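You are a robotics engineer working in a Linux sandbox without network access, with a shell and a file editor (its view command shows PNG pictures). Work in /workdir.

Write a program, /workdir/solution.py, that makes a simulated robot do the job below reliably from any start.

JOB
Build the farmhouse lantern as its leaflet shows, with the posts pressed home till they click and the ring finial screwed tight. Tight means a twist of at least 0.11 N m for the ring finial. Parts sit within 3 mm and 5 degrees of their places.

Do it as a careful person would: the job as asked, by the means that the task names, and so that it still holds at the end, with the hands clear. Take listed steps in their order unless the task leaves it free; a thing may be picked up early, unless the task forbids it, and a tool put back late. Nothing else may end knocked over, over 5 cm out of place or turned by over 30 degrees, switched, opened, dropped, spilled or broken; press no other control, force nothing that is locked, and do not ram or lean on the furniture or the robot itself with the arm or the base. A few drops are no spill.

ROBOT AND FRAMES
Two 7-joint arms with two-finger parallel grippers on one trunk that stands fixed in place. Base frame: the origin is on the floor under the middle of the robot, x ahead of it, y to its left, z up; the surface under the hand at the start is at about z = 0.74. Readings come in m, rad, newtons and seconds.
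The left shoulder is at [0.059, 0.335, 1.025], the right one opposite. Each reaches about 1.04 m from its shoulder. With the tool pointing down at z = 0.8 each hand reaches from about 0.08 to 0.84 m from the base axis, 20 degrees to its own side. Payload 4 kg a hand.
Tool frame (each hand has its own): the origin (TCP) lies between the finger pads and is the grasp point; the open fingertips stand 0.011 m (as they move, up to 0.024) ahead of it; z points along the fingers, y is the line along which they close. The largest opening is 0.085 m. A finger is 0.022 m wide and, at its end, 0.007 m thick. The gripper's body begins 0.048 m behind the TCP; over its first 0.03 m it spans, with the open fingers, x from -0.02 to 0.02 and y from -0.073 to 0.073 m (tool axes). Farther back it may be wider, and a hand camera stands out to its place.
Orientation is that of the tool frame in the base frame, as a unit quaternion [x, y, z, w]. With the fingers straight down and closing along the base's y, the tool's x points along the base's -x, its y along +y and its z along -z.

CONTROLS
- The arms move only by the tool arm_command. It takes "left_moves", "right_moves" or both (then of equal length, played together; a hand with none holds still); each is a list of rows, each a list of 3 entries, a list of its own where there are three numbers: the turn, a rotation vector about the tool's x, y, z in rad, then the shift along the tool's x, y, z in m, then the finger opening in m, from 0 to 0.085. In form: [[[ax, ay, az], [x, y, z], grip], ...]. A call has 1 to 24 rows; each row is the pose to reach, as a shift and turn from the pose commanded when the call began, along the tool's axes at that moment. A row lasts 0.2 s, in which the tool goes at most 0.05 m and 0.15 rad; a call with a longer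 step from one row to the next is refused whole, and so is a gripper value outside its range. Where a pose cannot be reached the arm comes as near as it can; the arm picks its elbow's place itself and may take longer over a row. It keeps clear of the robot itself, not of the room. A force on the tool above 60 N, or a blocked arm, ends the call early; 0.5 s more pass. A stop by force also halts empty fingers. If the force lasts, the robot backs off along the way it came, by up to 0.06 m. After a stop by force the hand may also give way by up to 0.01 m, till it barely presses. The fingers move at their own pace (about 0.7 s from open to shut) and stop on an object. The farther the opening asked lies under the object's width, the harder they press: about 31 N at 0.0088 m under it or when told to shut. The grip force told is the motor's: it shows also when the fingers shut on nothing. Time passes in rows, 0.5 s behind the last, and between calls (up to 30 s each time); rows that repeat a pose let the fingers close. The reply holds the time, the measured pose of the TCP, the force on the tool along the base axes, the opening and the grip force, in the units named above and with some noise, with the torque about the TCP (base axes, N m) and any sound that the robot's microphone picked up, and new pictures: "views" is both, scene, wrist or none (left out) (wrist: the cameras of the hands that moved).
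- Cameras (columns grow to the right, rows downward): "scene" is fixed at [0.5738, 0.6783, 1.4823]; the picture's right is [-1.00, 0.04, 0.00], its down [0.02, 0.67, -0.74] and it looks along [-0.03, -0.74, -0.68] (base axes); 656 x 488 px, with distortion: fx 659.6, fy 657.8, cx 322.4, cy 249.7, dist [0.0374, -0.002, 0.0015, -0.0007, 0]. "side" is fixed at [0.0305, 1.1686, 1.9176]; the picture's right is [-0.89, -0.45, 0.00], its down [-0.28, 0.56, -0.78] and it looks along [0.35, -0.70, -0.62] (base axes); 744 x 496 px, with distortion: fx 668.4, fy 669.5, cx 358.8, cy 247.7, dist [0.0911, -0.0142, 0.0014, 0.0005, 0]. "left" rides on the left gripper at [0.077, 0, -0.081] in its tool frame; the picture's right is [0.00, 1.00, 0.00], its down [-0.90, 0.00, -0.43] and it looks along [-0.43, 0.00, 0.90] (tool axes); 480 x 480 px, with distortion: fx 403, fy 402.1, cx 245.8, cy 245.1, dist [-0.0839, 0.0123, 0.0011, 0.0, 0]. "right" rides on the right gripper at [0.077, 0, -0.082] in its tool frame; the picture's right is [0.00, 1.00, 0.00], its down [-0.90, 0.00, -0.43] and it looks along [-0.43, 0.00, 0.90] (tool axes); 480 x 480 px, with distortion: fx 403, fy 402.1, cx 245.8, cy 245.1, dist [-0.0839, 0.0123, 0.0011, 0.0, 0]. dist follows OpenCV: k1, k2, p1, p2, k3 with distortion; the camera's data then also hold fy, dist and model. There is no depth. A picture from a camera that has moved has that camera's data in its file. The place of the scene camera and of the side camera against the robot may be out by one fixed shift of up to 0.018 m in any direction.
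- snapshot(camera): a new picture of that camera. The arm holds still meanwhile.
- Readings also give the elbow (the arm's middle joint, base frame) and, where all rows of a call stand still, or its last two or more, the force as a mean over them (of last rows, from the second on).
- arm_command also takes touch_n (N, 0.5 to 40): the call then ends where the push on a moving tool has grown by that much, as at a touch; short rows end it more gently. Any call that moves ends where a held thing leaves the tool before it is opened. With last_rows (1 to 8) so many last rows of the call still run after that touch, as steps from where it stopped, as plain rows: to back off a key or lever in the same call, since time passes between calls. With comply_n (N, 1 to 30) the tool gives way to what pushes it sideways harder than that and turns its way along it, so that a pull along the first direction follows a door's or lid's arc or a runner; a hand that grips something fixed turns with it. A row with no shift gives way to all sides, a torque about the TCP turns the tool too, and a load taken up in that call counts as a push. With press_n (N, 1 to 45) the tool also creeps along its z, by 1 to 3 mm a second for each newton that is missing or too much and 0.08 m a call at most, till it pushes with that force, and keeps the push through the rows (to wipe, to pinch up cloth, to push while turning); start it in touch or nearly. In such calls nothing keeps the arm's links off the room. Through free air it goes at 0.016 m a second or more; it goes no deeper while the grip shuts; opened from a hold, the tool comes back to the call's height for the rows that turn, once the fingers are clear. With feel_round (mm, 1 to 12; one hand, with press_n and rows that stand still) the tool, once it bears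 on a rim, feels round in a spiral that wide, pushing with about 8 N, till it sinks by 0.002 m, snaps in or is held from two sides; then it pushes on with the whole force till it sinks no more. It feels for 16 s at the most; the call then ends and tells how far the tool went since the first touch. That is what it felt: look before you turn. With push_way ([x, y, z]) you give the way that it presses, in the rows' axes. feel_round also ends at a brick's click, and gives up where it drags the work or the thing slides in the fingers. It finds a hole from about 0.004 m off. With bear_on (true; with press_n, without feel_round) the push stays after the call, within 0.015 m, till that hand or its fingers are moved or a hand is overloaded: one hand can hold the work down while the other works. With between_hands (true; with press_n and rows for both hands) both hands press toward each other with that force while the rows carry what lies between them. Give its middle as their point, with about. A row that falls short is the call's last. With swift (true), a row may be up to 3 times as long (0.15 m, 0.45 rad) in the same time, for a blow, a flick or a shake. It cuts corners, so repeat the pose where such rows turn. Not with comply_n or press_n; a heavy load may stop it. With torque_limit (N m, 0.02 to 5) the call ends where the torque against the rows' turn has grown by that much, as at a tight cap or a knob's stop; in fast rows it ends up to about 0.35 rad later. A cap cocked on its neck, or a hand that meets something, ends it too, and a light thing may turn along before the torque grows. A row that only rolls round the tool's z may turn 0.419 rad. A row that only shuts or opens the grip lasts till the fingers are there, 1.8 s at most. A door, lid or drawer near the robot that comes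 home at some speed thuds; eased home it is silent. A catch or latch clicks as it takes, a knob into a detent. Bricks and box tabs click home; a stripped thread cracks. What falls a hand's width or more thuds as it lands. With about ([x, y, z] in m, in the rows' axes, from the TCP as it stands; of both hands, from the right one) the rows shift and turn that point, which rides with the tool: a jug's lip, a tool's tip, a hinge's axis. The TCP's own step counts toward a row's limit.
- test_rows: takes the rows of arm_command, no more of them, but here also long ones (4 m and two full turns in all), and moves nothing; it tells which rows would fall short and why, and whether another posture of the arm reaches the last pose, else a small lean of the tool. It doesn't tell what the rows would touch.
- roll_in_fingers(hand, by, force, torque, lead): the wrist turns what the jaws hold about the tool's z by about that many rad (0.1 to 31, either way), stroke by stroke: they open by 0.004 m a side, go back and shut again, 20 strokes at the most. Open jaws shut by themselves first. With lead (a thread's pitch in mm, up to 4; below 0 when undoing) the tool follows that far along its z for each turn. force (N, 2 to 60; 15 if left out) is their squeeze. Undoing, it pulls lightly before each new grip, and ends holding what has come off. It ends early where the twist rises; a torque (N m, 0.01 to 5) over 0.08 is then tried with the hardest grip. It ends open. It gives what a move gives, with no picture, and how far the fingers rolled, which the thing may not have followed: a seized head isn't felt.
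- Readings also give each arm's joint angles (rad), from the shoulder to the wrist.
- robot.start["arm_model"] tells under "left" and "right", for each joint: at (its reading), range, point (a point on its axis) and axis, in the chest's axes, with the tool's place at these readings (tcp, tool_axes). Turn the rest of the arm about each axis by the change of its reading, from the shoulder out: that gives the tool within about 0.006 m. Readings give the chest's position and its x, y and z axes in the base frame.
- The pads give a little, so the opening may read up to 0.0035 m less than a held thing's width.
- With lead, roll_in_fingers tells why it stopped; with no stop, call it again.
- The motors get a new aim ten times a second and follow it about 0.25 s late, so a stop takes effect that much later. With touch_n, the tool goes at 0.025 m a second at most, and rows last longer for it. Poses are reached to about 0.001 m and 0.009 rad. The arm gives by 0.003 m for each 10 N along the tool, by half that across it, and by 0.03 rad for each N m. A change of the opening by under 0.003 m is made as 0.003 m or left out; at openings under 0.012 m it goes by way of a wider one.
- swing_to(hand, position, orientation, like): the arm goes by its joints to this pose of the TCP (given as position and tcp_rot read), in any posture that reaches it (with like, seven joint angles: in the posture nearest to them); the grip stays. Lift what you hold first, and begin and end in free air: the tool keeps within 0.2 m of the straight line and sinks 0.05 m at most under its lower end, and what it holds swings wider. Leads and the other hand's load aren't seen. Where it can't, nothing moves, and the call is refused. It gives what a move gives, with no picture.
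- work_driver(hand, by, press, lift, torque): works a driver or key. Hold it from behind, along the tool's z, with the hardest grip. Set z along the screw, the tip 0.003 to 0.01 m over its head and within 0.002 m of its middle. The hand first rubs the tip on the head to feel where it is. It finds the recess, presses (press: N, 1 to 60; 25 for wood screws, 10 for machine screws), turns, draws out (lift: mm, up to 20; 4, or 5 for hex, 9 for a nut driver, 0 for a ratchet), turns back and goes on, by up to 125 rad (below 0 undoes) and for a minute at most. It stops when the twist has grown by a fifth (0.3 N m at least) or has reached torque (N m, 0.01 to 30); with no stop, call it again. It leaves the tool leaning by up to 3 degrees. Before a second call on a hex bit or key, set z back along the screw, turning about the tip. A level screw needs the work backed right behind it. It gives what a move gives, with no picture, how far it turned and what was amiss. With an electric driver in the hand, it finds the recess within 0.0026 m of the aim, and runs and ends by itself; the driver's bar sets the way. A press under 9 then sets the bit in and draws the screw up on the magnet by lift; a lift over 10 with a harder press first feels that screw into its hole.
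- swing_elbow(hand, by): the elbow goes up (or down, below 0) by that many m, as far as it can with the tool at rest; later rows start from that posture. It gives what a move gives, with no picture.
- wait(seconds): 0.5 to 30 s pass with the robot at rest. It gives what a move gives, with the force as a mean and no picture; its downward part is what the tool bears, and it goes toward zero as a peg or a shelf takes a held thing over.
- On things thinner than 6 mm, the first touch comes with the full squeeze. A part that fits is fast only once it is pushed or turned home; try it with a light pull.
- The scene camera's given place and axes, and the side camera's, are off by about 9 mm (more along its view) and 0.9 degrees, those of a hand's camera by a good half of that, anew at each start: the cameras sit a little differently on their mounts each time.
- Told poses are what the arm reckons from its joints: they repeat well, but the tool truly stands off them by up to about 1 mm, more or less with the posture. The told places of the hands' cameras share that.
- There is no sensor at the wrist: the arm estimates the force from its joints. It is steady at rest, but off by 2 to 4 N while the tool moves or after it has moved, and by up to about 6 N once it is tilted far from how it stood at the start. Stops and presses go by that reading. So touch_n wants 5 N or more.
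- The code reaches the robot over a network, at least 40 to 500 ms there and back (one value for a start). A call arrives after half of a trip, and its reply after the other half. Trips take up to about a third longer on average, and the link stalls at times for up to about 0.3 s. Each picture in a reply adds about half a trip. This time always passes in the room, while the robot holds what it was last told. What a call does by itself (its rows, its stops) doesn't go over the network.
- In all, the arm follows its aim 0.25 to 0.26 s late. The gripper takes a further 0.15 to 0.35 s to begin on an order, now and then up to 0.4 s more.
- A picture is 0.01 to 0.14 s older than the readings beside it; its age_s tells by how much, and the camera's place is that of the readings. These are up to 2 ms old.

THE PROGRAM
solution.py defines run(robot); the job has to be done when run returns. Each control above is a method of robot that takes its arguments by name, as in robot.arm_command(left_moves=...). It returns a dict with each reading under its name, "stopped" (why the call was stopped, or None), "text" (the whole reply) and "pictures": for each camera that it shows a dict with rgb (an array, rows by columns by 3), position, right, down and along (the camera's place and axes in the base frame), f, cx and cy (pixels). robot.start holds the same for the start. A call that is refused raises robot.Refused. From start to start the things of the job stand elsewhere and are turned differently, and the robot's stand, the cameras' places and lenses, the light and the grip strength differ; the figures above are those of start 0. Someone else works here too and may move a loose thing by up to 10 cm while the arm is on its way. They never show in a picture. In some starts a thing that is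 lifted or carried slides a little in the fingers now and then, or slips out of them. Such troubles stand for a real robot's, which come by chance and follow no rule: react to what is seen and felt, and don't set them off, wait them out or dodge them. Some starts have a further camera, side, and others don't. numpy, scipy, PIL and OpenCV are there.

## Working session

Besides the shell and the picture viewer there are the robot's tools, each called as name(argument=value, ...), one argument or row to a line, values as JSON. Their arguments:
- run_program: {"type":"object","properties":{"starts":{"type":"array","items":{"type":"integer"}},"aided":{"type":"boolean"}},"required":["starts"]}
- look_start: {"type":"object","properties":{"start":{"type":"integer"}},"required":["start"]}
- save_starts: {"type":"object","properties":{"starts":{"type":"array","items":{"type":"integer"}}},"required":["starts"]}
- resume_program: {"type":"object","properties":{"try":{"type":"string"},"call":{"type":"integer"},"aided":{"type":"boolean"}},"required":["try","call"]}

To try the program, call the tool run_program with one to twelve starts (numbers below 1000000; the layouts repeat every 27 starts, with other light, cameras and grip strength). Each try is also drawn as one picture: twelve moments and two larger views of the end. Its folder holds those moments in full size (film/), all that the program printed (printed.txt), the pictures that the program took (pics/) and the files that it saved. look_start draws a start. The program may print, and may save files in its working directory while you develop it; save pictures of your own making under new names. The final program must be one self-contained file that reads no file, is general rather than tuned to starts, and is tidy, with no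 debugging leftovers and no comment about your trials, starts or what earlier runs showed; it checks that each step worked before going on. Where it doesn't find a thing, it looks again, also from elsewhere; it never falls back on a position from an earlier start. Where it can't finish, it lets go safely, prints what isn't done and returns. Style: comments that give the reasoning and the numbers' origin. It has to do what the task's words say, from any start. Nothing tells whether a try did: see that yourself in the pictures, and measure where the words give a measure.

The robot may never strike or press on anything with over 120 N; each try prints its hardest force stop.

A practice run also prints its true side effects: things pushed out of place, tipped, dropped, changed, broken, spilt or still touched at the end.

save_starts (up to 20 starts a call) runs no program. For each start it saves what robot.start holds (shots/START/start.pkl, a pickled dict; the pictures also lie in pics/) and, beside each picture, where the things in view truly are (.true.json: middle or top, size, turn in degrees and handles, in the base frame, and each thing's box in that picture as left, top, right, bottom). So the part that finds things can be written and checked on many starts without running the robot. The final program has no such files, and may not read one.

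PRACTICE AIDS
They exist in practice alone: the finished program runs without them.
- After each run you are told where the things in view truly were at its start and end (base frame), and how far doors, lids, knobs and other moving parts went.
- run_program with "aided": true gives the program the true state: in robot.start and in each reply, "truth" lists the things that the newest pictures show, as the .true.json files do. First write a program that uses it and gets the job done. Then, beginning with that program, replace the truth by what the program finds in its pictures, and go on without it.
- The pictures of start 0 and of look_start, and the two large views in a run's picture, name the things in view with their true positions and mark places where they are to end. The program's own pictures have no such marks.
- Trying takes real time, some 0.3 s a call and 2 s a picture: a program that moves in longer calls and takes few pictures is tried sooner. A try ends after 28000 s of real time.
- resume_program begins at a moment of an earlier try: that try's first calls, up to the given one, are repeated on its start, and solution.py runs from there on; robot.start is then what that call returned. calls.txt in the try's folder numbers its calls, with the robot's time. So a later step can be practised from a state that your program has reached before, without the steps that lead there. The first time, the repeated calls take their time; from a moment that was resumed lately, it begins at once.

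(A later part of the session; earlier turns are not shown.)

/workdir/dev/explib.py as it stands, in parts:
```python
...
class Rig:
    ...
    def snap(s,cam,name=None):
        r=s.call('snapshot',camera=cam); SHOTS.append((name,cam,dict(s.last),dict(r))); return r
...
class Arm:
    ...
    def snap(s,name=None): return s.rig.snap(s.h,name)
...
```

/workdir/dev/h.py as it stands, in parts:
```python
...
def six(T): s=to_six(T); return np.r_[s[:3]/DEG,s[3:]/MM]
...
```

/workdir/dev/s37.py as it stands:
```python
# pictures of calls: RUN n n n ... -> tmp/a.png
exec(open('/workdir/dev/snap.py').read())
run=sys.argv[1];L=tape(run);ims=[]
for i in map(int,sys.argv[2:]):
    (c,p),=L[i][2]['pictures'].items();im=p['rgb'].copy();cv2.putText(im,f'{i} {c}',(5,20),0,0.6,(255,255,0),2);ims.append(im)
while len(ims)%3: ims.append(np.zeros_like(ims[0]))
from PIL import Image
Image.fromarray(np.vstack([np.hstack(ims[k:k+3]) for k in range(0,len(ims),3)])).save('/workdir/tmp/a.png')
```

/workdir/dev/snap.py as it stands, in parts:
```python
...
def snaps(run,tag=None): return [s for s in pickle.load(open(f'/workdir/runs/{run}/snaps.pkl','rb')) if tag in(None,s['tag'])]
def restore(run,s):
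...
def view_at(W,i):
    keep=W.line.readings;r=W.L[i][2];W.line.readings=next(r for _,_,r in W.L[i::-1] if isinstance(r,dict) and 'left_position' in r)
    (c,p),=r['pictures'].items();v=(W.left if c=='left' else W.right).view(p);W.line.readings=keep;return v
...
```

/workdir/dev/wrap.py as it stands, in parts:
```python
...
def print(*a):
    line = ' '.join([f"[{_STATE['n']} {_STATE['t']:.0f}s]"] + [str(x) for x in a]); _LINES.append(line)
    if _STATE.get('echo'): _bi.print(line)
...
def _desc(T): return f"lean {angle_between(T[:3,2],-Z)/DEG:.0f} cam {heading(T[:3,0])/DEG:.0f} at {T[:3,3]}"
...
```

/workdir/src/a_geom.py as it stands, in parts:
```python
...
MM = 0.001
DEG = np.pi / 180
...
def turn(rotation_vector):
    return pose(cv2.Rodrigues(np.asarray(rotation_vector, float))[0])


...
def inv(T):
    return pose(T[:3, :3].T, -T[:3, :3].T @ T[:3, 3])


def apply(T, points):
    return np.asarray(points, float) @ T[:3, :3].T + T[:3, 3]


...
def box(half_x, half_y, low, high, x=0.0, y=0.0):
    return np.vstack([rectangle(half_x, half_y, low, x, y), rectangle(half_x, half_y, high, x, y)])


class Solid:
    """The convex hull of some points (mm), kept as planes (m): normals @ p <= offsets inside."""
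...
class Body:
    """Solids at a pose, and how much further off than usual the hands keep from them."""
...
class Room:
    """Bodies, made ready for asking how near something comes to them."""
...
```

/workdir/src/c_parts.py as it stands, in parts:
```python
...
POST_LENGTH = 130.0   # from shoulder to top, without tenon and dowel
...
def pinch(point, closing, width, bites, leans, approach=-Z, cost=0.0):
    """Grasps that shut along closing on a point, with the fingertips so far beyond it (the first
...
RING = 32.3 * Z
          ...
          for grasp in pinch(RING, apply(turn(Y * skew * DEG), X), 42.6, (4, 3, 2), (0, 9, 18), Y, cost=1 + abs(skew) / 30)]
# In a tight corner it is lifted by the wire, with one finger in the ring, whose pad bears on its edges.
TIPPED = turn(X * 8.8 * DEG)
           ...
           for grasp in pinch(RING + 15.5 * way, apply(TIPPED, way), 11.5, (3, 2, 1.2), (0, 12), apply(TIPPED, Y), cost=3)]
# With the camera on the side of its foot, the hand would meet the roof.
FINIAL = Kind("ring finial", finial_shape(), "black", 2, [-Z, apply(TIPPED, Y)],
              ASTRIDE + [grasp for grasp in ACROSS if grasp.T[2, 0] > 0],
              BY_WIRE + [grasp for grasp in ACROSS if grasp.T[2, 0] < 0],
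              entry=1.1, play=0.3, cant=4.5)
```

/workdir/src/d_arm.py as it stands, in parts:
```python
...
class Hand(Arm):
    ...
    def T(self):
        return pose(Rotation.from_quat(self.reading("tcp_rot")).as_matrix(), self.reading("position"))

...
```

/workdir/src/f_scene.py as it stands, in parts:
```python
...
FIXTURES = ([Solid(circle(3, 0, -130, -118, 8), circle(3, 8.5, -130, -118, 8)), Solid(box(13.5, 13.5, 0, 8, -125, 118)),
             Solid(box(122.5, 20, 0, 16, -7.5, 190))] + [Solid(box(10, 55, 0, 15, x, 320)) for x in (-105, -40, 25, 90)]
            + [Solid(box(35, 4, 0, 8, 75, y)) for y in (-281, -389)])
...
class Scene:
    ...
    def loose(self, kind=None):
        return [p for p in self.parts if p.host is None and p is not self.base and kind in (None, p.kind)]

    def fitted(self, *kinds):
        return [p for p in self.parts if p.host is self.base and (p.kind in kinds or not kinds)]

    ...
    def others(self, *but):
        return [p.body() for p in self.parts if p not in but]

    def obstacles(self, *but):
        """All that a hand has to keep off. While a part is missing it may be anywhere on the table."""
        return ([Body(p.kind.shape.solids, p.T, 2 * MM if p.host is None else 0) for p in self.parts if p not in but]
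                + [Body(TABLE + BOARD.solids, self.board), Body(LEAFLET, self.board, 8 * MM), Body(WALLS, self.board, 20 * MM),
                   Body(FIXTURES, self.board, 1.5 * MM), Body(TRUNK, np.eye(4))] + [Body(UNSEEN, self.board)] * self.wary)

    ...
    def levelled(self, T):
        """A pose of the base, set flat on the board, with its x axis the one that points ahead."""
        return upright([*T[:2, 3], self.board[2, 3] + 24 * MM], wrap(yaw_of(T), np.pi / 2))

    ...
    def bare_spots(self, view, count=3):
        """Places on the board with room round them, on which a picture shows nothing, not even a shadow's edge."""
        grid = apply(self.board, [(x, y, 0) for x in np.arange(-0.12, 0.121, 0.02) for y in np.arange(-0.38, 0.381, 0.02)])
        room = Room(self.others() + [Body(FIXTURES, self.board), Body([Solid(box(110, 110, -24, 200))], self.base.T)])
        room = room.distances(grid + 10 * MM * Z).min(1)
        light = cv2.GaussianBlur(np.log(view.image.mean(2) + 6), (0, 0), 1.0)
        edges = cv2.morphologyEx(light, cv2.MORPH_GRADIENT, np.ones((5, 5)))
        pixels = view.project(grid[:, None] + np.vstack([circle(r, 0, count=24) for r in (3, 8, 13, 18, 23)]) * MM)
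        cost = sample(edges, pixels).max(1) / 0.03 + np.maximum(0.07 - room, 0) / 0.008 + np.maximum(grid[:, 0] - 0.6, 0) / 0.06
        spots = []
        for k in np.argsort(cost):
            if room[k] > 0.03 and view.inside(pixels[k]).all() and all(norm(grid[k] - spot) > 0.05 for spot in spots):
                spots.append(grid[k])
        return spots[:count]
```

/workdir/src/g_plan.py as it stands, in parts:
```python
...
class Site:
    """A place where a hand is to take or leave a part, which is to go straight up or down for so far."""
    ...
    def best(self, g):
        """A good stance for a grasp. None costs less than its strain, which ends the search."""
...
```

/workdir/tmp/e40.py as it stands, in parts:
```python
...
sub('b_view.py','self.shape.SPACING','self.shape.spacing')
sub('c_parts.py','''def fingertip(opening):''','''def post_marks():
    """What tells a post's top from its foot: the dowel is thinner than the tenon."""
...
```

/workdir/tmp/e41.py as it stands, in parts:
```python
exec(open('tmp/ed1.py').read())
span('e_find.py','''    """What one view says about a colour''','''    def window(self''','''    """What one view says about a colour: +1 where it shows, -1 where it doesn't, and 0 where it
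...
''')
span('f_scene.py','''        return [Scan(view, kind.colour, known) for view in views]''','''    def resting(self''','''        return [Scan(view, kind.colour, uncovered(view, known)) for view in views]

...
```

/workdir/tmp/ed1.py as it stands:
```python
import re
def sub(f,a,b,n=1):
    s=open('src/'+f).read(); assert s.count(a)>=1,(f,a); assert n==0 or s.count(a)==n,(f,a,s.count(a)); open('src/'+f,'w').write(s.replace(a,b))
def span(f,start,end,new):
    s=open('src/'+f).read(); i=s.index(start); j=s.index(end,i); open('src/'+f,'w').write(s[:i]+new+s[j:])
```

```bash
cd /workdir; sed -n 86,114p runs/028_start201/log.txt | cut -c1-220; dev/lg 028_start201 165 173 200; dev/lg 028_start201 190 199 200
```

```text
[142 346s] done: candle
[150 381s]      swing_to left True posture off [ 0.02 -0.    0.03  0.01  0.02  0.02 -0.04] pose [-0.33 -0.67  0.   -4.09  1.15 -2.55]
[151 384s]      swing_to left stopped (left hand): the force on the tool passed   F [0.4, -5.3, -6.3]
[151 384s] making room round the base: stopped (left hand): the force on the tool passed its limit at 60 N (the readings are from after the stop); the commanded pose is now the measured one
[158 410s]      follow_lantern True vs truth [0.3 0.3 0.3] tilt 0.0/0 0.1s
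[163 435s]      approach left take lean 12 cam -54 at [0.66 0.11 0.78] | leave lean 12 cam 150 at [0.79 0.05 0.78]
[164 435s]      refine_askew ring finial edges 0.91 colour [0.25 0.26] moved [-0.04 -0.21 -0.03  0.81  0.29  0.36] vs truth [ 1.9  1.1 -1. ] tilt 98.9/99
[166 440s]      refine_askew ring finial edges 0.90 colour [0.64 0.64] moved [ 0.   -0.05 -0.   -0.57 -0.35  1.04] vs truth [ 0.7  1.  -0.8] tilt 98.9/99
[168 443s]      refine_askew ring finial edges 0.73 colour [0.72 0.68] moved [ 0.04  0.09  0.01 -0.42 -0.37 -0.49] vs truth [ 0.9  0.5 -0.3] tilt 98.8/99
[171 448s]      arm_command left stopped in row 5 (left hand): the held thing left   F [0.0, 0.1, -0.5]
[171 448s] making room round the base: stopped in row 5 (left hand): the held thing left the tool; the commanded pose is now the measured one
[180 483s]      follow_lantern True vs truth [ 0.6 -0.1  0.2] tilt 0.0/0 0.1s
[183 488s]      seek ring finial 1 3.2s [0.65 0.1  0.76] tilt 99 vs truth [ 1.5  0.6 -0.7] tilt 98.8/99
[187 516s]      approach left take lean 12 cam -144 at [0.66 0.09 0.78] | leave lean 12 cam -0 at [0.8  0.08 0.78]
[188 516s]      refine_askew ring finial edges 0.89 colour [0.75 1.  ] moved [-0.02  0.05  0.01  0.33  0.22  0.22] vs truth [ 1.2  1.  -1. ] tilt 98.8/99
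[190 522s]      refine_askew ring finial edges 0.87 colour [0.78 0.9 ] moved [ 0.02 -0.32 -0.06  0.35  0.14 -0.16] vs truth [ 1.4  1.2 -1.1] tilt 98.8/99
[192 525s]      refine_askew ring finial edges 0.81 colour [0.65 0.73] moved [ 0.01  0.13  0.02 -0.54 -0.18  0.13] vs truth [ 1.3  0.7 -0.9] tilt 98.8/99
[194 530s]      take width 9.6 in hand [ 0.   -0.31 -0.   -0.87  0.    1.23]
[198 549s]      arm_command left stopped in row 4 (left hand): the force on the too  F [1.8, -1.0, 3.1]
[198 549s] making room round the base: the ring finial has slipped out
[199 550s]      arm_command left stopped in row 3 (left hand): the held thing left   F [0.3, -1.4, -1.5]
[199 550s] post 1: stopped in row 3 (left hand): the held thing left the tool; the commanded pose is now the measured one
[208 585s]      follow_lantern True vs truth [ 0.5 -0.   0.6] tilt 0.0/0 0.1s
[211 592s]      strays ring finial 3 views 10s colour 0.56 edges 0.86 at [0.79 0.06 0.76] tilt 101 vs truth [ 1.5  0.1 -0.5] tilt 100.7/99; colour 0.56 edges 0.59 at [0.57 0.18 0.78] tilt 7 vs truth [-212.7  115.7   26.3
[211 592s]      seek ring finial 1 12.6s [0.79 0.06 0.76] tilt 99 vs truth [ 1.4  0.1 -0.5] tilt 98.8/99
[213 610s]      approach left take lean 14 cam -1 at [0.7  0.18 0.88] | leave lean 14 cam -0 at [0.71 0.04 0.89]
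[213 610s]      viewpoint right lean 75 cam 20 at [ 0.57 -0.01  0.86] 0.4s
[215 617s]      refine_askew post edges 0.89 colour [0.75 1.  ] moved [ 0.01  0.01  0.65 -0.68  0.16  0.17] vs truth [ 0.5  0.3 -1.2] tilt 0.1/0
[217 620s]      refine_askew post edges 0.91 colour [0.74 0.91] moved [-0.07 -0.05 -0.14 -0.18 -0.17 -0.48] vs truth [ 0.3  0.2 -1.6] tilt 0.1/0
[166 440s] refine_askew ring finial edges 0.90 colour [0.64 0.64] moved [ 0.   -0.05 -0.   -0.57 -0.35  1.04] vs truth [ 0.7  1.  -0.8] tilt 98.9/99
[168 443s] refine_askew ring finial edges 0.73 colour [0.72 0.68] moved [ 0.04  0.09  0.01 -0.42 -0.37 -0.49] vs truth [ 0.9  0.5 -0.3] tilt 98.8/99
[171 448s] arm_command left stopped in row 5 (left hand): the held thing left   F [0.0, 0.1, -0.5]
[171 448s] making room round the base: stopped in row 5 (left hand): the held thing left the tool; the commanded pose is now the measured one
[190 522s] refine_askew ring finial edges 0.87 colour [0.78 0.9 ] moved [ 0.02 -0.32 -0.06  0.35  0.14 -0.16] vs truth [ 1.4  1.2 -1.1] tilt 98.8/99
[192 525s] refine_askew ring finial edges 0.81 colour [0.65 0.73] moved [ 0.01  0.13  0.02 -0.54 -0.18  0.13] vs truth [ 1.3  0.7 -0.9] tilt 98.8/99
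[194 530s] take width 9.6 in hand [ 0.   -0.31 -0.   -0.87  0.    1.23]
[198 549s] arm_command left stopped in row 4 (left hand)F [1.8, -1.0, 3.1]
[198 549s] making room round the base: the ring finial has slipped out
[199 550s] arm_command left stopped in row 3 (left hand): the held thing left   F [0.3, -1.4, -1.5]
[199 550s] post 1: stopped in row 3 (left hand): the held thing left the tool; the commanded pose is now the measured one
```

```bash
cd /workdir; cat > dev/s44.py <<'E'
exec(open('/workdir/dev/snap.py').read())
run='028_start201'
print([(s['tag'],s['n']) for s in snaps(run) if 130<s['n']<215])
s=[s for s in snaps(run) if s['n']<=163][-1];W=restore(run,s);sc=W.scene;sc.wary=False
p=[p for p in sc.parts if p.kind is FINIAL][0];print(s['tag'],s['n'],p.host,six(inv(sc.board)@p.T),len(sc.fitted()),sc.board[:3,3],sc.base.T[:3,3])
for q in sc.loose(): print(q.kind.name,q.middle)
def show(bodies):
  for h in W.hands:
    site=Site(h,FINIAL,FINIAL.lifts,p.T,20*MM,bodies)
    L=[]
    for g,gr in enumerate(FINIAL.lifts):
        b=site.best(g)
        if b: L.append((round(gr.cost+b.cost,1),round(gr.cost,1),round(gr.width/MM),_desc(b.T@gr.T)))
    for l in sorted(L)[:8]: print(h.name,l)
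show(sc.obstacles(p))
print('with lantern')
lantern = Body([Solid(box(68, 68, -24, POST_LENGTH + 20), box(25, 25, 200, 220))], sc.base.T)
show(sc.obstacles(*sc.parts)+[lantern])
E
OMP_NUM_THREADS=1 python3 dev/s44.py; python3 dev/s37.py 028_start201 162 164 168
```

```text
[('held', 134), ('held', 138), ('free', 142), ('aside', 142), ('recover', 151), ('lantern', 151), ('aside', 158), ('check', 164), ('check', 166), ('check', 168), ('recover', 171), ('lantern', 173), ('aside', 183), ('check', 188), ('check', 190), ('check', 192), ('fetch', 198), ('aside', 198), ('recover', 199), ('lantern', 201), ('fetch', 211)]
aside 158 None [-86.702 -55.808  47.833  -9.262 111.102  10.776] 3 [ 0.681 -0.015  0.749] [ 0.66  -0.015  0.773]
top frame [ 0.735 -0.42   0.759]
roof [ 0.541 -0.313  0.788]
panel [0.641 0.306 0.813]
post [0.641 0.175 0.829]
post [0.576 0.175 0.829]
post [0.706 0.175 0.829]
disc [0.556 0.103 0.761]
ring finial [0.648 0.107 0.755]
panel [0.772 0.306 0.813]
panel [0.706 0.306 0.813]
panel [0.576 0.304 0.813]
post [0.771 0.175 0.829]
left (np.float64(3.2), 2.6, 43, 'lean 2 cam -39 at [0.643 0.109 0.774]')
left (np.float64(3.6), 2.1, 43, 'lean 2 cam -39 at [0.643 0.109 0.773]')
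left (np.float64(4.2), 2.5, 43, 'lean 9 cam -24 at [0.646 0.108 0.774]')
left (np.float64(4.5), 3.5, 12, 'lean 0 cam 6 at [0.644 0.094 0.778]')
left (np.float64(4.7), 3.0, 12, 'lean 0 cam 6 at [0.644 0.094 0.777]')
left (np.float64(4.8), 3.1, 43, 'lean 5 cam -54 at [0.642 0.108 0.774]')
left (np.float64(5.0), 4.0, 12, 'lean 0 cam 6 at [0.644 0.094 0.779]')
left (np.float64(5.1), 3.7, 12, 'lean 12 cam 6 at [0.64  0.094 0.777]')
right (np.float64(4.9), 2.6, 43, 'lean 2 cam -39 at [0.643 0.109 0.774]')
right (np.float64(5.1), 3.7, 12, 'lean 12 cam 6 at [0.64  0.094 0.777]')
right (np.float64(5.3), 2.1, 43, 'lean 2 cam -39 at [0.643 0.109 0.773]')
right (np.float64(5.3), 4.2, 12, 'lean 12 cam 6 at [0.64  0.094 0.778]')
right (np.float64(5.7), 3.1, 43, 'lean 5 cam -54 at [0.642 0.108 0.774]')
right (np.float64(5.8), 3.2, 12, 'lean 12 cam 6 at [0.64  0.094 0.776]')
right (np.float64(6.6), 3.5, 12, 'lean 0 cam 6 at [0.644 0.094 0.778]')
right (np.float64(6.7), 3.0, 12, 'lean 0 cam 6 at [0.644 0.094 0.777]')
with lantern
left (np.float64(6.1), 4.2, 12, 'lean 12 cam -24 at [0.645 0.126 0.777]')
left (np.float64(6.4), 3.5, 12, 'lean 0 cam 6 at [0.642 0.125 0.775]')
left (np.float64(6.5), 3.5, 12, 'lean 0 cam 126 at [0.656 0.119 0.778]')
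left (np.float64(6.6), 3.7, 12, 'lean 12 cam 126 at [0.653 0.122 0.777]')
left (np.float64(6.6), 4.0, 12, 'lean 0 cam 6 at [0.642 0.125 0.776]')
left (np.float64(6.7), 3.0, 12, 'lean 0 cam 126 at [0.656 0.119 0.777]')
left (np.float64(6.7), 4.2, 12, 'lean 12 cam 126 at [0.653 0.122 0.778]')
left (np.float64(6.9), 3.0, 12, 'lean 0 cam 6 at [0.642 0.125 0.774]')
right (np.float64(7.3), 4.2, 12, 'lean 12 cam -24 at [0.645 0.126 0.777]')
right (np.float64(7.9), 4.2, 12, 'lean 12 cam 156 at [0.645 0.126 0.777]')
right (np.float64(8.2), 3.7, 12, 'lean 12 cam -24 at [0.645 0.126 0.776]')
right (np.float64(8.9), 3.7, 12, 'lean 12 cam 156 at [0.645 0.126 0.776]')
right (np.float64(9.2), 4.2, 12, 'lean 12 cam 6 at [0.637 0.125 0.776]')
right (np.float64(9.7), 4.0, 12, 'lean 0 cam 66 at [0.629 0.116 0.775]')
right (np.float64(9.8), 3.5, 12, 'lean 0 cam 66 at [0.629 0.116 0.774]')
right (np.float64(11.0), 4.2, 12, 'lean 12 cam -174 at [0.637 0.125 0.776]')Traceback (most recent call last):
  File "/workdir/dev/s37.py", line 5, in <module>
    (c,p),=L[i][2]['pictures'].items();im=p['rgb'].copy();cv2.putText(im,f'{i} {c}',(5,20),0,0.6,(255,255,0),2);ims.append(im)
    ^^^^^^
ValueError: not enough values to unpack (expected 1, got 0)
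```

View /workdir/tmp/a.png

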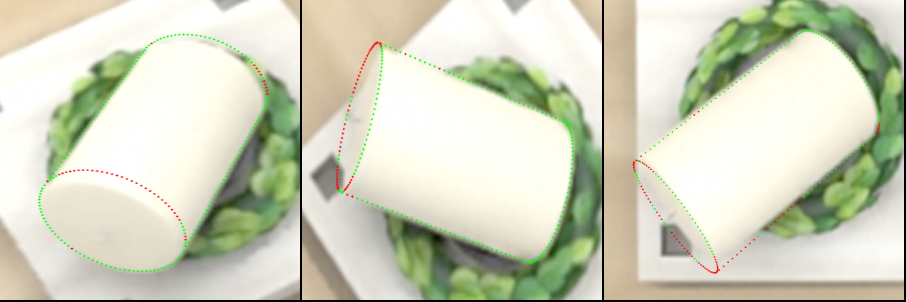

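```bash
cd /workdir; cat > tmp/e2.py <<'E'
exec(open('tmp/ed1.py').read())
span('c_parts.py','# In a tight corner it is lifted by the wire','# With the camera on the side of its foot','''# In a tight corner it is lifted by the wire, with one finger in the ring. That finger bears on its
# two edges, and both have to reach 2 mm past the wire's middle, or they squeeze the ring out.
BY_WIRE = [grasp for way in (apply(turn(Y * skew * DEG), Z) for skew in range(-120, 121, 30))
           for bites, lean in (((4, 3, 2.2), 0), ((5.5, 4), 9))
           for grasp in pinch(RING + 15.5 * way, way, 11.5, bites, (lean,), Y, cost=4)]
''')
sub('c_parts.py','[-Z, apply(TIPPED, Y)]','[-Z, apply(turn(X * 8.8 * DEG), Y)]')
sub('f_scene.py','''        room = Room(self.others() + [Body(FIXTURES, self.board), Body([Solid(box(110, 110, -24, 200))], self.base.T)])
''','''        # A hand needs 40 mm beside the lantern, and can't reach what lies behind it.
        lantern = Body([Solid(box(210, 110, -24, 200, 100))], self.levelled(self.base.T))
        room = Room(self.others() + [Body(FIXTURES, self.board), lantern])
''')
E
python3 tmp/e2.py; sed -n '/^# The finial is taken/,$p' src/c_parts.py
cat > dev/s43.py <<'E'
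exec(open('/workdir/dev/snap.py').read())
for run,n in (('028_start207',503),('028_start201',163)):
    S=[s for s in snaps(run) if s['n']<=n];s=S[-1];W=restore(run,s);sc=W.scene;sc.wary=False
    p=[p for p in sc.parts if p.kind is FINIAL][0];print(run,s['tag'],s['n'],p.host,six(inv(sc.board)@p.T),len(sc.fitted()))
    for h in W.hands:
        site=Site(h,FINIAL,FINIAL.lifts,p.T,20*MM,sc.obstacles(p));L=[]
        for g,gr in enumerate(FINIAL.lifts):
            b=site.best(g)
            if b: L.append((round(gr.cost+b.cost,1),round(gr.cost,1),round(gr.width/MM),_desc(b.T@gr.T)))
        for l in sorted(L)[:5]: print(h.name,l)
    if n==163:
        for i in range(158,163):
            try: v=view_at(W,i)
            except Exception: continue
            print(i,sc.bare_spots(v))
E
OMP_NUM_THREADS=1 python3 dev/s43.py
```

```text
# The finial is taken from above by the faces of its ring; where it lies, across the ring, to be
# set on from the side. Lying, it tips by 9 degrees. Its thread begins 1.1 mm inside its foot.
RING = 32.3 * Z
ASTRIDE = pinch(RING, Y, 6.6, (17,), (0,))
ACROSS = [grasp for skew in (0, 15, -15, 30, -30, 40, -40)
          for grasp in pinch(RING, apply(turn(Y * skew * DEG), X), 42.6, (4, 3, 2), (0, 9, 18), Y, cost=1 + abs(skew) / 30)]
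# In a tight corner it is lifted by the wire, with one finger in the ring. That finger bears on its
# two edges, and both have to reach 2 mm past the wire's middle, or they squeeze the ring out.
BY_WIRE = [grasp for way in (apply(turn(Y * skew * DEG), Z) for skew in range(-120, 121, 30))
           for bites, lean in (((4, 3, 2.2), 0), ((5.5, 4), 9))
           for grasp in pinch(RING + 15.5 * way, way, 11.5, bites, (lean,), Y, cost=4)]
# With the camera on the side of its foot, the hand would meet the roof.
FINIAL = Kind("ring finial", finial_shape(), "black", 2, [-Z, apply(turn(X * 8.8 * DEG), Y)],
              ASTRIDE + [grasp for grasp in ACROSS if grasp.T[2, 0] > 0],
              BY_WIRE + [grasp for grasp in ACROSS if grasp.T[2, 0] < 0],
              entry=1.1, play=0.3, cant=4.5)
028_start207 fetch 500 None [  -2.888  137.474 -112.864 -164.843  218.901   12.809] 14
left (np.float64(6.6), 5.0, 12, 'lean 11 cam -118 at [0.453 0.125 0.778]')
left (np.float64(7.0), 4.5, 12, 'lean 11 cam -118 at [0.453 0.125 0.777]')
left (np.float64(7.1), 5.0, 12, 'lean 11 cam 62 at [0.453 0.125 0.778]')
left (np.float64(7.2), 5.0, 12, 'lean 11 cam -87 at [0.451 0.117 0.776]')
left (np.float64(7.5), 4.0, 12, 'lean 11 cam -118 at [0.453 0.125 0.776]')
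right (np.float64(6.4), 5.0, 12, 'lean 11 cam 62 at [0.453 0.125 0.778]')
right (np.float64(6.9), 4.5, 12, 'lean 11 cam 62 at [0.453 0.125 0.777]')
right (np.float64(7.2), 4.0, 12, 'lean 11 cam 62 at [0.453 0.125 0.776]')
right (np.float64(7.3), 5.0, 12, 'lean 11 cam 93 at [0.451 0.117 0.776]')
right (np.float64(7.5), 4.6, 12, 'lean 5 cam 63 at [0.455 0.128 0.776]')
028_start201 aside 158 None [-86.702 -55.808  47.833  -9.262 111.102  10.776] 3
left (np.float64(3.2), 2.6, 43, 'lean 2 cam -39 at [0.643 0.109 0.774]')
left (np.float64(3.6), 2.1, 43, 'lean 2 cam -39 at [0.643 0.109 0.773]')
left (np.float64(4.2), 2.5, 43, 'lean 9 cam -24 at [0.646 0.108 0.774]')
left (np.float64(4.8), 3.1, 43, 'lean 5 cam -54 at [0.642 0.108 0.774]')
left (np.float64(5.2), 2.0, 43, 'lean 9 cam -24 at [0.646 0.108 0.773]')
right (np.float64(4.9), 2.6, 43, 'lean 2 cam -39 at [0.643 0.109 0.774]')
right (np.float64(5.3), 2.1, 43, 'lean 2 cam -39 at [0.643 0.109 0.773]')
right (np.float64(5.7), 3.1, 43, 'lean 5 cam -54 at [0.642 0.108 0.774]')
right (np.float64(11.0), 4.6, 12, 'lean 0 cam -24 at [0.637 0.095 0.775]')
right (np.float64(11.9), 4.6, 12, 'lean 0 cam 156 at [0.637 0.095 0.775]')
158 [array([ 0.641, -0.195,  0.749]), array([ 0.801, -0.195,  0.749]), array([ 0.581, -0.175,  0.749])]
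161 []
```

```bash
cd /workdir; cat src/a_geom.py; cat src/h_align.py
```

```text
import heapq
from collections import namedtuple
from contextlib import suppress
from functools import cached_property, lru_cache
from itertools import islice

import cv2
import numpy as np
from scipy.ndimage import uniform_filter
from scipy.spatial import ConvexHull
from scipy.spatial.transform import Rotation

MM = 0.001
DEG = np.pi / 180
X, Y, Z = np.eye(3)


class Mishap(Exception):
    """A step went wrong in a way that a fresh look and another try may mend."""


class Askew(Mishap):
    """Seen from near, a part lies otherwise than the grasp was planned for. Nothing else is amiss."""


class NoWay(Mishap):
    """An arm can't get to where it was to go. Nothing else is amiss."""


# ------------------------------------------------------------------------------------------
# Rigid motions, as 4 x 4 matrices
# ------------------------------------------------------------------------------------------

def norm(v):
    return np.linalg.norm(v, axis=-1)


def unit(v):
    v = np.asarray(v, float)
    return v / np.maximum(norm(v), 1e-12)[..., None]


def pose(axes=None, place=(0, 0, 0)):
    T = np.eye(4)
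    if axes is not None:
        T[:3, :3] = axes
    T[:3, 3] = place
    return T


def shift(*by):
    return pose(place=by[0] if len(by) == 1 else by)


def turn(rotation_vector):
    return pose(cv2.Rodrigues(np.asarray(rotation_vector, float))[0])


def turn_about(point, rotation_vector):
    return shift(point) @ turn(rotation_vector) @ shift(-np.asarray(point))


def inv(T):
    return pose(T[:3, :3].T, -T[:3, :3].T @ T[:3, 3])


def apply(T, points):
    return np.asarray(points, float) @ T[:3, :3].T + T[:3, 3]


def rotvec(T):
    return Rotation.from_matrix(T[:3, :3]).as_rotvec()


def to_six(T):
    return np.r_[rotvec(T), T[:3, 3]]


def from_six(v):
    return shift(v[3:]) @ turn(v[:3])


def apart(A, B):
    """The distance and the angle between two poses."""
    return norm(A[:3, 3] - B[:3, 3]), norm(rotvec(inv(A) @ B))


def between(A, B, share):
    return A @ from_six(to_six(inv(A) @ B) * share)


def angle_between(a, b):
    return float(np.arctan2(norm(np.cross(a, b)), np.dot(a, b)))


def swing(a, b):
    """The shortest turn that takes direction a to direction b."""
    axis = np.cross(a, b)
    if norm(axis) < 1e-9:
        axis = np.cross(a, X if abs(unit(a)[0]) < 0.9 else Y)
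    return turn(unit(axis) * angle_between(a, b))


def wrap(angle, period=2 * np.pi):
    return (angle + period / 2) % period - period / 2


def heading(v):
    return np.arctan2(v[..., 1], v[..., 0])


def level(angle):
    """The horizontal unit vector with this heading."""
    return np.array([np.cos(angle), np.sin(angle), 0.0])


def upright(place, yaw=0.0):
    return shift(place) @ turn(Z * yaw)


def raised(T, by):
    return shift(0, 0, by) @ T


def backed(T, by):
    """A tool pose, drawn back along its fingers."""
    return T @ shift(0, 0, -by)


def tilt_of(T):
    return angle_between(T[:3, 2], Z)


def yaw_of(T):
    return heading((swing(T[:3, 2], Z) @ T)[:3, 0])


# ------------------------------------------------------------------------------------------
# Shapes: sampled edges (to compare with pictures) and convex solids (to hide and to hit)
# ------------------------------------------------------------------------------------------

def rectangle(half_x, half_y, z, x=0.0, y=0.0):
    return np.array([[x + a * half_x, y + b * half_y, z] for a, b in ((1, -1), (1, 1), (-1, 1), (-1, -1))])


def circle(radius, z, x=0.0, y=0.0, count=None):
    count = count or (48 if radius > 15 else 16)
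    a = np.arange(count) * 2 * np.pi / count
    return np.c_[x + radius * np.cos(a), y + radius * np.sin(a), np.full(count, float(z))]


def box(half_x, half_y, low, high, x=0.0, y=0.0):
    return np.vstack([rectangle(half_x, half_y, low, x, y), rectangle(half_x, half_y, high, x, y)])


class Solid:
    """The convex hull of some points (mm), kept as planes (m): normals @ p <= offsets inside."""

    def __init__(self, *points):
        points = np.vstack(points) * MM
        hull = ConvexHull(points)
        planes = np.unique(np.round(hull.equations, 6), axis=0)
        self.corners, self.triangles = points[hull.vertices], points[hull.simplices]
        self.normals, self.offsets = planes[:, :3], -planes[:, 3]
        self.middle = self.corners.mean(0)
        self.radius = norm(self.corners - self.middle).max()

    @cached_property
    def points(self):
        """Its middle and points along its edges. Of two solids that overlap, one has some in the other."""
        spacing = max(3 * MM, self.radius / 12)
        a, b = self.triangles.reshape(-1, 3), np.roll(self.triangles, 1, 1).reshape(-1, 3)
        shares = np.linspace(0, 1, int(2 * self.radius / spacing) + 2)[:, None, None]
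        points = (a + shares * (b - a)).reshape(-1, 3)
        return np.vstack([self.middle, self.corners, points[np.unique(np.round(points / spacing), axis=0, return_index=True)[1]]])

    def distance(self, points):
        """Below zero inside; outside never more than the true distance."""
        return (points @ self.normals.T - self.offsets).max(-1)

    def hides(self, eye, points, grow):
        """Which points lie behind this solid, grown by a margin, as seen from the eye."""
        rays = points - eye
        lengths = norm(rays)
        towards = self.middle - eye
        near = towards @ towards - np.maximum(rays @ towards / lengths, 0) ** 2 < (self.radius + 2 * abs(grow)) ** 2
        hidden = np.zeros(len(points), bool)
        if near.any():
            rate = rays[near] @ self.normals.T
            room = self.offsets + grow - self.normals @ eye
            at = room / np.where(np.abs(rate) < 1e-12, 1e-12, rate)
            enter = np.where(rate < 0, at, 0.0).max(1)
            leave = np.where(rate >= 0, at, np.inf).min(1)
            hidden[near] = (enter < leave) & (enter < 1 - 3 * max(grow, 0) / lengths[near])
        return hidden


class Shape:
    """Built from measures in mm. Every edge sample knows the normals of its two faces, which
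    tell from any side whether it is an outline, a crease or hidden. Of what is added while
    dark is set only the outline counts, since black faces barely differ. A leafy shape is
    matched to the green in a picture, smoothed over the size of its leaves."""

    def __init__(self, dark=False, leaves=0.0, spacing=2.0):
        self.dark, self.leaves, self.spacing = dark, leaves * MM, spacing
        self.solids = []
        self.samples = np.zeros((0, 14))  # place, direction, two normals, sharp, dark

    @cached_property
    def corners(self):
        return np.vstack([solid.corners for solid in self.solids])

    @cached_property
    def middle(self):
        return (self.corners.min(0) + self.corners.max(0)) / 2

    def edge(self, a, b, face, other_face, sharp=True):
        a, b = np.asarray(a, float), np.asarray(b, float)
        count = max(1, round(norm(b - a) / self.spacing))
        points = a + (np.arange(count)[:, None] + 0.5) / count * (b - a)
        rest = np.r_[unit(b - a), unit(face), unit(other_face), sharp and not self.dark, self.dark]
        self.samples = np.vstack([self.samples, np.c_[points * MM, np.tile(rest, (count, 1))]])

    def solid(self, *corners):
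        self.solids.append(Solid(*corners))

    def loft(self, low, high, draw="low high sides", hole=False, solid=True, below=None, above=None):
        """The wall between two loops that run anticlockwise. below and above are the loops that
        the surface goes on to, where it doesn't end in a flat cap."""
        def walls(a, b):
            return unit(np.cross(np.roll(a + b, -1, 0) - a - b, b - a)) * (-1 if hole else 1)

        axis = unit(np.cross(low - low.mean(0), np.roll(low, -1, 0) - low.mean(0)).sum(0))
        wall = walls(low, high)
        under = np.tile(-axis, (len(low), 1)) if below is None else walls(below, low)
        over = np.tile(axis, (len(low), 1)) if above is None else walls(high, above)
        for i in range(len(low)):
            j = (i + 1) % len(low)
            if "low" in draw:
                self.edge(low[i], low[j], wall[i], under[i])
            if "high" in draw:
                self.edge(high[i], high[j], wall[i], over[i])
            if "sides" in draw:
                self.edge(low[j], high[j], wall[i], wall[j], sharp=wall[i] @ wall[j] < 0.85)
        if solid and not hole:
            step = max(1, len(low) // 24)
            self.solid(low[::step], high[::step])

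    def torus(self, radius, tube, where, count):
        """A ring round the z axis of where (whose place is in mm). Leaves stand off by a quarter of their size."""
        def surface(tube, many):
            return [apply(where, circle(radius + tube * np.cos(a), tube * np.sin(a), count=count))
                    for a in np.linspace(0, 2 * np.pi, many, endpoint=False)]

        loops = surface(tube + self.leaves / MM / 4, 24)
        for k, loop in enumerate(loops):
            ahead = np.roll(loop, -1, 0) - loop
            faces = unit(np.cross(ahead, loop - loops[k - 1])), unit(np.cross(ahead, loops[(k + 1) % 24] - loop))
            rows = np.c_[(loop + ahead / 2) * MM, unit(ahead), faces[0], faces[1], np.zeros(count), np.full(count, self.dark)]
            self.samples = np.vstack([self.samples, rows])
        step = count // 12
        for i in range(0, count, step):
            self.solid(*[loop[[i, (i + step) % count]] for loop in surface(tube, 8)])


class Body:
    """Solids at a pose, and how much further off than usual the hands keep from them."""

    def __init__(self, solids, T, padding=0.0):
        self.solids, self.T, self.padding = solids, T, padding


class Room:
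    """Bodies, made ready for asking how near something comes to them."""

    def __init__(self, bodies):
        self.items = [(solid, inv(body.T), body.padding) for body in bodies for solid in body.solids]
        self.normals = np.vstack([solid.normals @ back[:3, :3] for solid, back, _ in self.items])
        self.offsets = np.concatenate([solid.offsets - solid.normals @ back[:3, 3] + padding for solid, back, padding in self.items])
        self.firsts = np.cumsum([0] + [len(solid.offsets) for solid, _, _ in self.items[:-1]])

    def distances(self, points):
        return np.maximum.reduceat(points @ self.normals.T - self.offsets, self.firsts, axis=1)

    def gap(self, solids, T, enough):
        """The least distance of these solids from the room, or enough if it is more."""
        rough = self.distances(apply(T, [s.middle for s in solids])) - np.array([[s.radius] for s in solids])
        least = enough
        for i, k in sorted(np.argwhere(rough < enough), key=lambda pair: rough[tuple(pair)]):
            if rough[i, k] >= least or least < 0:
                break
            other, back, padding = self.items[k]
            M = back @ T
            close = min(other.distance(apply(M, solids[i].points)).min(), solids[i].distance(apply(inv(M), other.points)).min())
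            least = min(least, max(close - padding, rough[i, k]))
        return least


# ------------------------------------------------------------------------------------------
# Measuring a part against the lantern
# ------------------------------------------------------------------------------------------

class Seat:
    """Where a part belongs: at an offset from the part that carries it."""

    def __init__(self, kind, anchor, offset):
        self.kind, self.anchor, self.offset = kind, anchor, offset

    @property
    def T(self):
        return self.anchor.T @ self.offset

    @property
    def goals(self):
        """The poses at which a hand may leave the part."""
        return [raised(self.T, self.kind.early)]

    def home(self, T):
        """Of the poses that are right for the part, the one most like this."""
        return self.kind.nearest(self.T, T)

    def guesses(self, T):
        """The poses from which to fit a part that was left like this, the likeliest first."""
        return [T]

    def error(self, T):
        return inv(self.home(T)) @ T

    def holds(self, T):
        """Whether a part at this pose sits right: within the job's 3 mm and 5 degrees, less what a fit may err."""
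        error = self.error(T)
        return norm(error[:2, 3]) < max(2.5 * MM, self.kind.play + 1.5 * MM) and abs(error[2, 3]) < 2.8 * MM and norm(rotvec(error)) < 4.5 * DEG


class Thread(Seat):
    """The start of the stud's thread. It takes the finial at any turn, and leads it down from there."""

    LENGTH, LEAD = 5.9 * MM, 1 * MM
    CAUGHT = LENGTH - 0.8 * MM   # further down than a fit may err

    @property
    def goals(self):
        return [self.T @ turn(Z * yaw * DEG) for yaw in range(0, 180, 15)]

    def home(self, T):
        local = inv(self.T) @ T
        return self.T @ upright(np.clip(local[2, 3], -self.LENGTH, 0) * Z, yaw_of(local))

    def guesses(self, T):
        """The fit finds the ring only from within 5 degrees, and a free finial may have spun on."""
        return [T @ turn(Z * yaw * DEG) for yaw in sorted(range(-88, 89, 8), key=abs)]

    def to_go(self, T):
        """How far the finial's foot is above the disc."""
        return self.LENGTH + (inv(self.T) @ T)[2, 3]


def slip(kind):
    """How far a held part may be off. The pads leave three ways to slide; a ring may also roll between them."""
    return Unknown(np.eye(4), np.array([2.5, 4, 5] if kind is FINIAL else [1, 4, 1]) * DEG, [3 * MM, 0.6 * MM, 4 * MM])


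class Gauge:
    """Fits a part and the lantern together to the pictures of both hands. Each camera then
    measures the one against the other, so that errors in its own pose all but cancel, and the
    second camera supplies the depth that the first one lacks. A held part is sought near a
    grip (the tool's pose, and the part's in it); any other at its seat, turned like near."""

    def __init__(self, scene, seat, part, grip=None, near=None):
        self.scene, self.seat, self.part = scene, seat, part
        self.base = Unknown(scene.levelled(scene.base.T), [0.1 * DEG, 0.1 * DEG, 2 * DEG], [3 * MM, 3 * MM, 1.5 * MM])
        self.chains = {scene.base: [self.base]}
        for other in sorted(scene.fitted(POST, FRAME, ROOF, DISC, seat.anchor.kind), key=lambda p: p.T[2, 3]):
            if other is not part:
                play = other.kind.play
                sigmas = [0.1 * DEG, 0.1 * DEG, play / (50 * MM)], [play, play, 0.3 * MM]
                self.chains[other] = self.chains[other.anchor] + [inv(other.anchor.T) @ other.T, Unknown(np.eye(4), *sigmas)]
        self.seat_chain = self.chains[seat.anchor] + [seat.offset]
        self.chains[part] = ([grip[0], slip(part.kind), grip[1]] if grip else
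                             self.seat_chain + [inv(seat.T) @ seat.home(near), Unknown(np.eye(4), 3 * DEG, 3 * MM)])

    @property
    def grip(self):
        return product(self.chains[self.part][1:])

    def sights(self, views, only=None):
        """The sights of each part. The first view's told pose sets the frame."""
        eyes = [backwards(views[0].chain)] + [backwards(shaken(view, 0.15 * DEG, 1.2 * MM)) for view in views[1:]]
        bodies = {part: Body(part.kind.shape.solids, product(self.chains.get(part, [part.T]))) for part in self.scene.parts}
        return {part: [Sight(view, part.kind.shape, eye + chain, [body for p, body in bodies.items() if p is not part])
                       for view, eye in zip(views, eyes)]
                for part, chain in self.chains.items() if only is None or part in only}

    def doubt(self, views):
        """How well these views would tell the part's feet from where they have to go."""
        shown = self.sights(views, [self.part, self.seat.anchor] + self.scene.fitted(POST, DISC))
        return doubt(sum(shown.values(), []), backwards(self.seat_chain) + self.chains[self.part], self.part.kind.feet)

    def measure(self, views, reach):
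        """Fit, and tell how well the part and the lantern agree with the pictures. The lantern
        gets a wide search even where the part is to have only a narrow one."""
        shown = self.sights(views)
        own = shown.pop(self.part)
        rest = sum(shown.values(), [])
        if reach < 5:
            fit(rest, (7, 5, 3))
        fit(rest + own, np.geomspace(reach, 1.5, 7))
        self.agreement, self.lantern = agreement(own), agreement(rest)
        return self

    def adopt(self):
        """Take the result over into the scene."""
        self.scene.base.local = self.base.T
        for part, chain in self.chains.items():
            if part is self.part:
                part.local = product(chain[1:] if part.host else chain)
            elif part.host:
                part.settle(product(chain))


def slid_grips(views, part, grip, count):
    """The grips that fit two views best after a slide between the pads, along them and round
    their middle. Long edges look the same after a slide, so a fit alone would stay where it
    started; here all slides are tried, on the slope of the pictures across the part's edges."""
    tool = views[0].chain[0]
    down = unit(-tool[2, :3] * [1, 0, 1])
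    turns = np.r_[0:12:1.5, 12:45:3, 45:95:5][:None if part.kind is FINIAL else 14] * DEG
    turns = np.r_[-turns[:0:-1], turns]
    moves = np.array([along * down + aside * np.cross(Y, down) for along in np.arange(-9, 36, 1.5) for aside in np.arange(-12, 13, 1.5)]) * MM
    scores = np.zeros((len(turns), len(moves)))
    for view in views:
        eye = inv(view.T) @ tool
        slope = np.dstack([cv2.Sobel(np.log(view.image.mean(2) + 25), -1, *way) / 8 for way in ((1, 0), (0, 1))])
        # The steepest slope nearby, in each of 8 directions.
        maps = [grown(np.abs(slope @ level(k * np.pi / 8)[:2]).astype(np.float32), 2) for k in range(8)]
        maps = np.dstack([np.clip(maps[k] - 0.5 * maps[k - 4], 0, 0.03) for k in range(8)])
        for k, angle in enumerate(turns):
            turned = turn(Y * angle) @ grip
            sight = Sight(view, part.kind.shape, [eye @ shift(10 * MM * down) @ turned])
            if len(sight.samples):
                sight.lay_out()
                some = slice(0, None, len(sight.samples) // 100 + 1)
                pixels = view.pixels(apply(eye, apply(turned, sight.samples[some, :3]) + moves[:, None]))
                columns, rows = np.rint(pixels).astype(int).clip(0, view.size - 1).transpose(2, 0, 1)
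                found = maps[rows, columns, np.rint(heading(sight.normal[some]) * 8 / np.pi).astype(int) % 8] * view.inside(pixels)
                scores[k] += found @ sight.vote[some] / (sight.vote[some].sum() + 8)
    grips = []
    for k, m in zip(*np.unravel_index(np.argsort(-scores, axis=None)[:400], scores.shape)):
        T = shift(moves[m]) @ turn(Y * turns[k]) @ grip
        if all(norm(apply(T, part.kind.shape.corners) - apply(other, part.kind.shape.corners)).max() > 5 * MM for other in grips):
            grips.append(T)
    return grips[:count] + [grip @ turn_about(RING * MM, Y * by * DEG) for by in (-30, -20, -10, 10, 20, 30) if part.kind is FINIAL]
```

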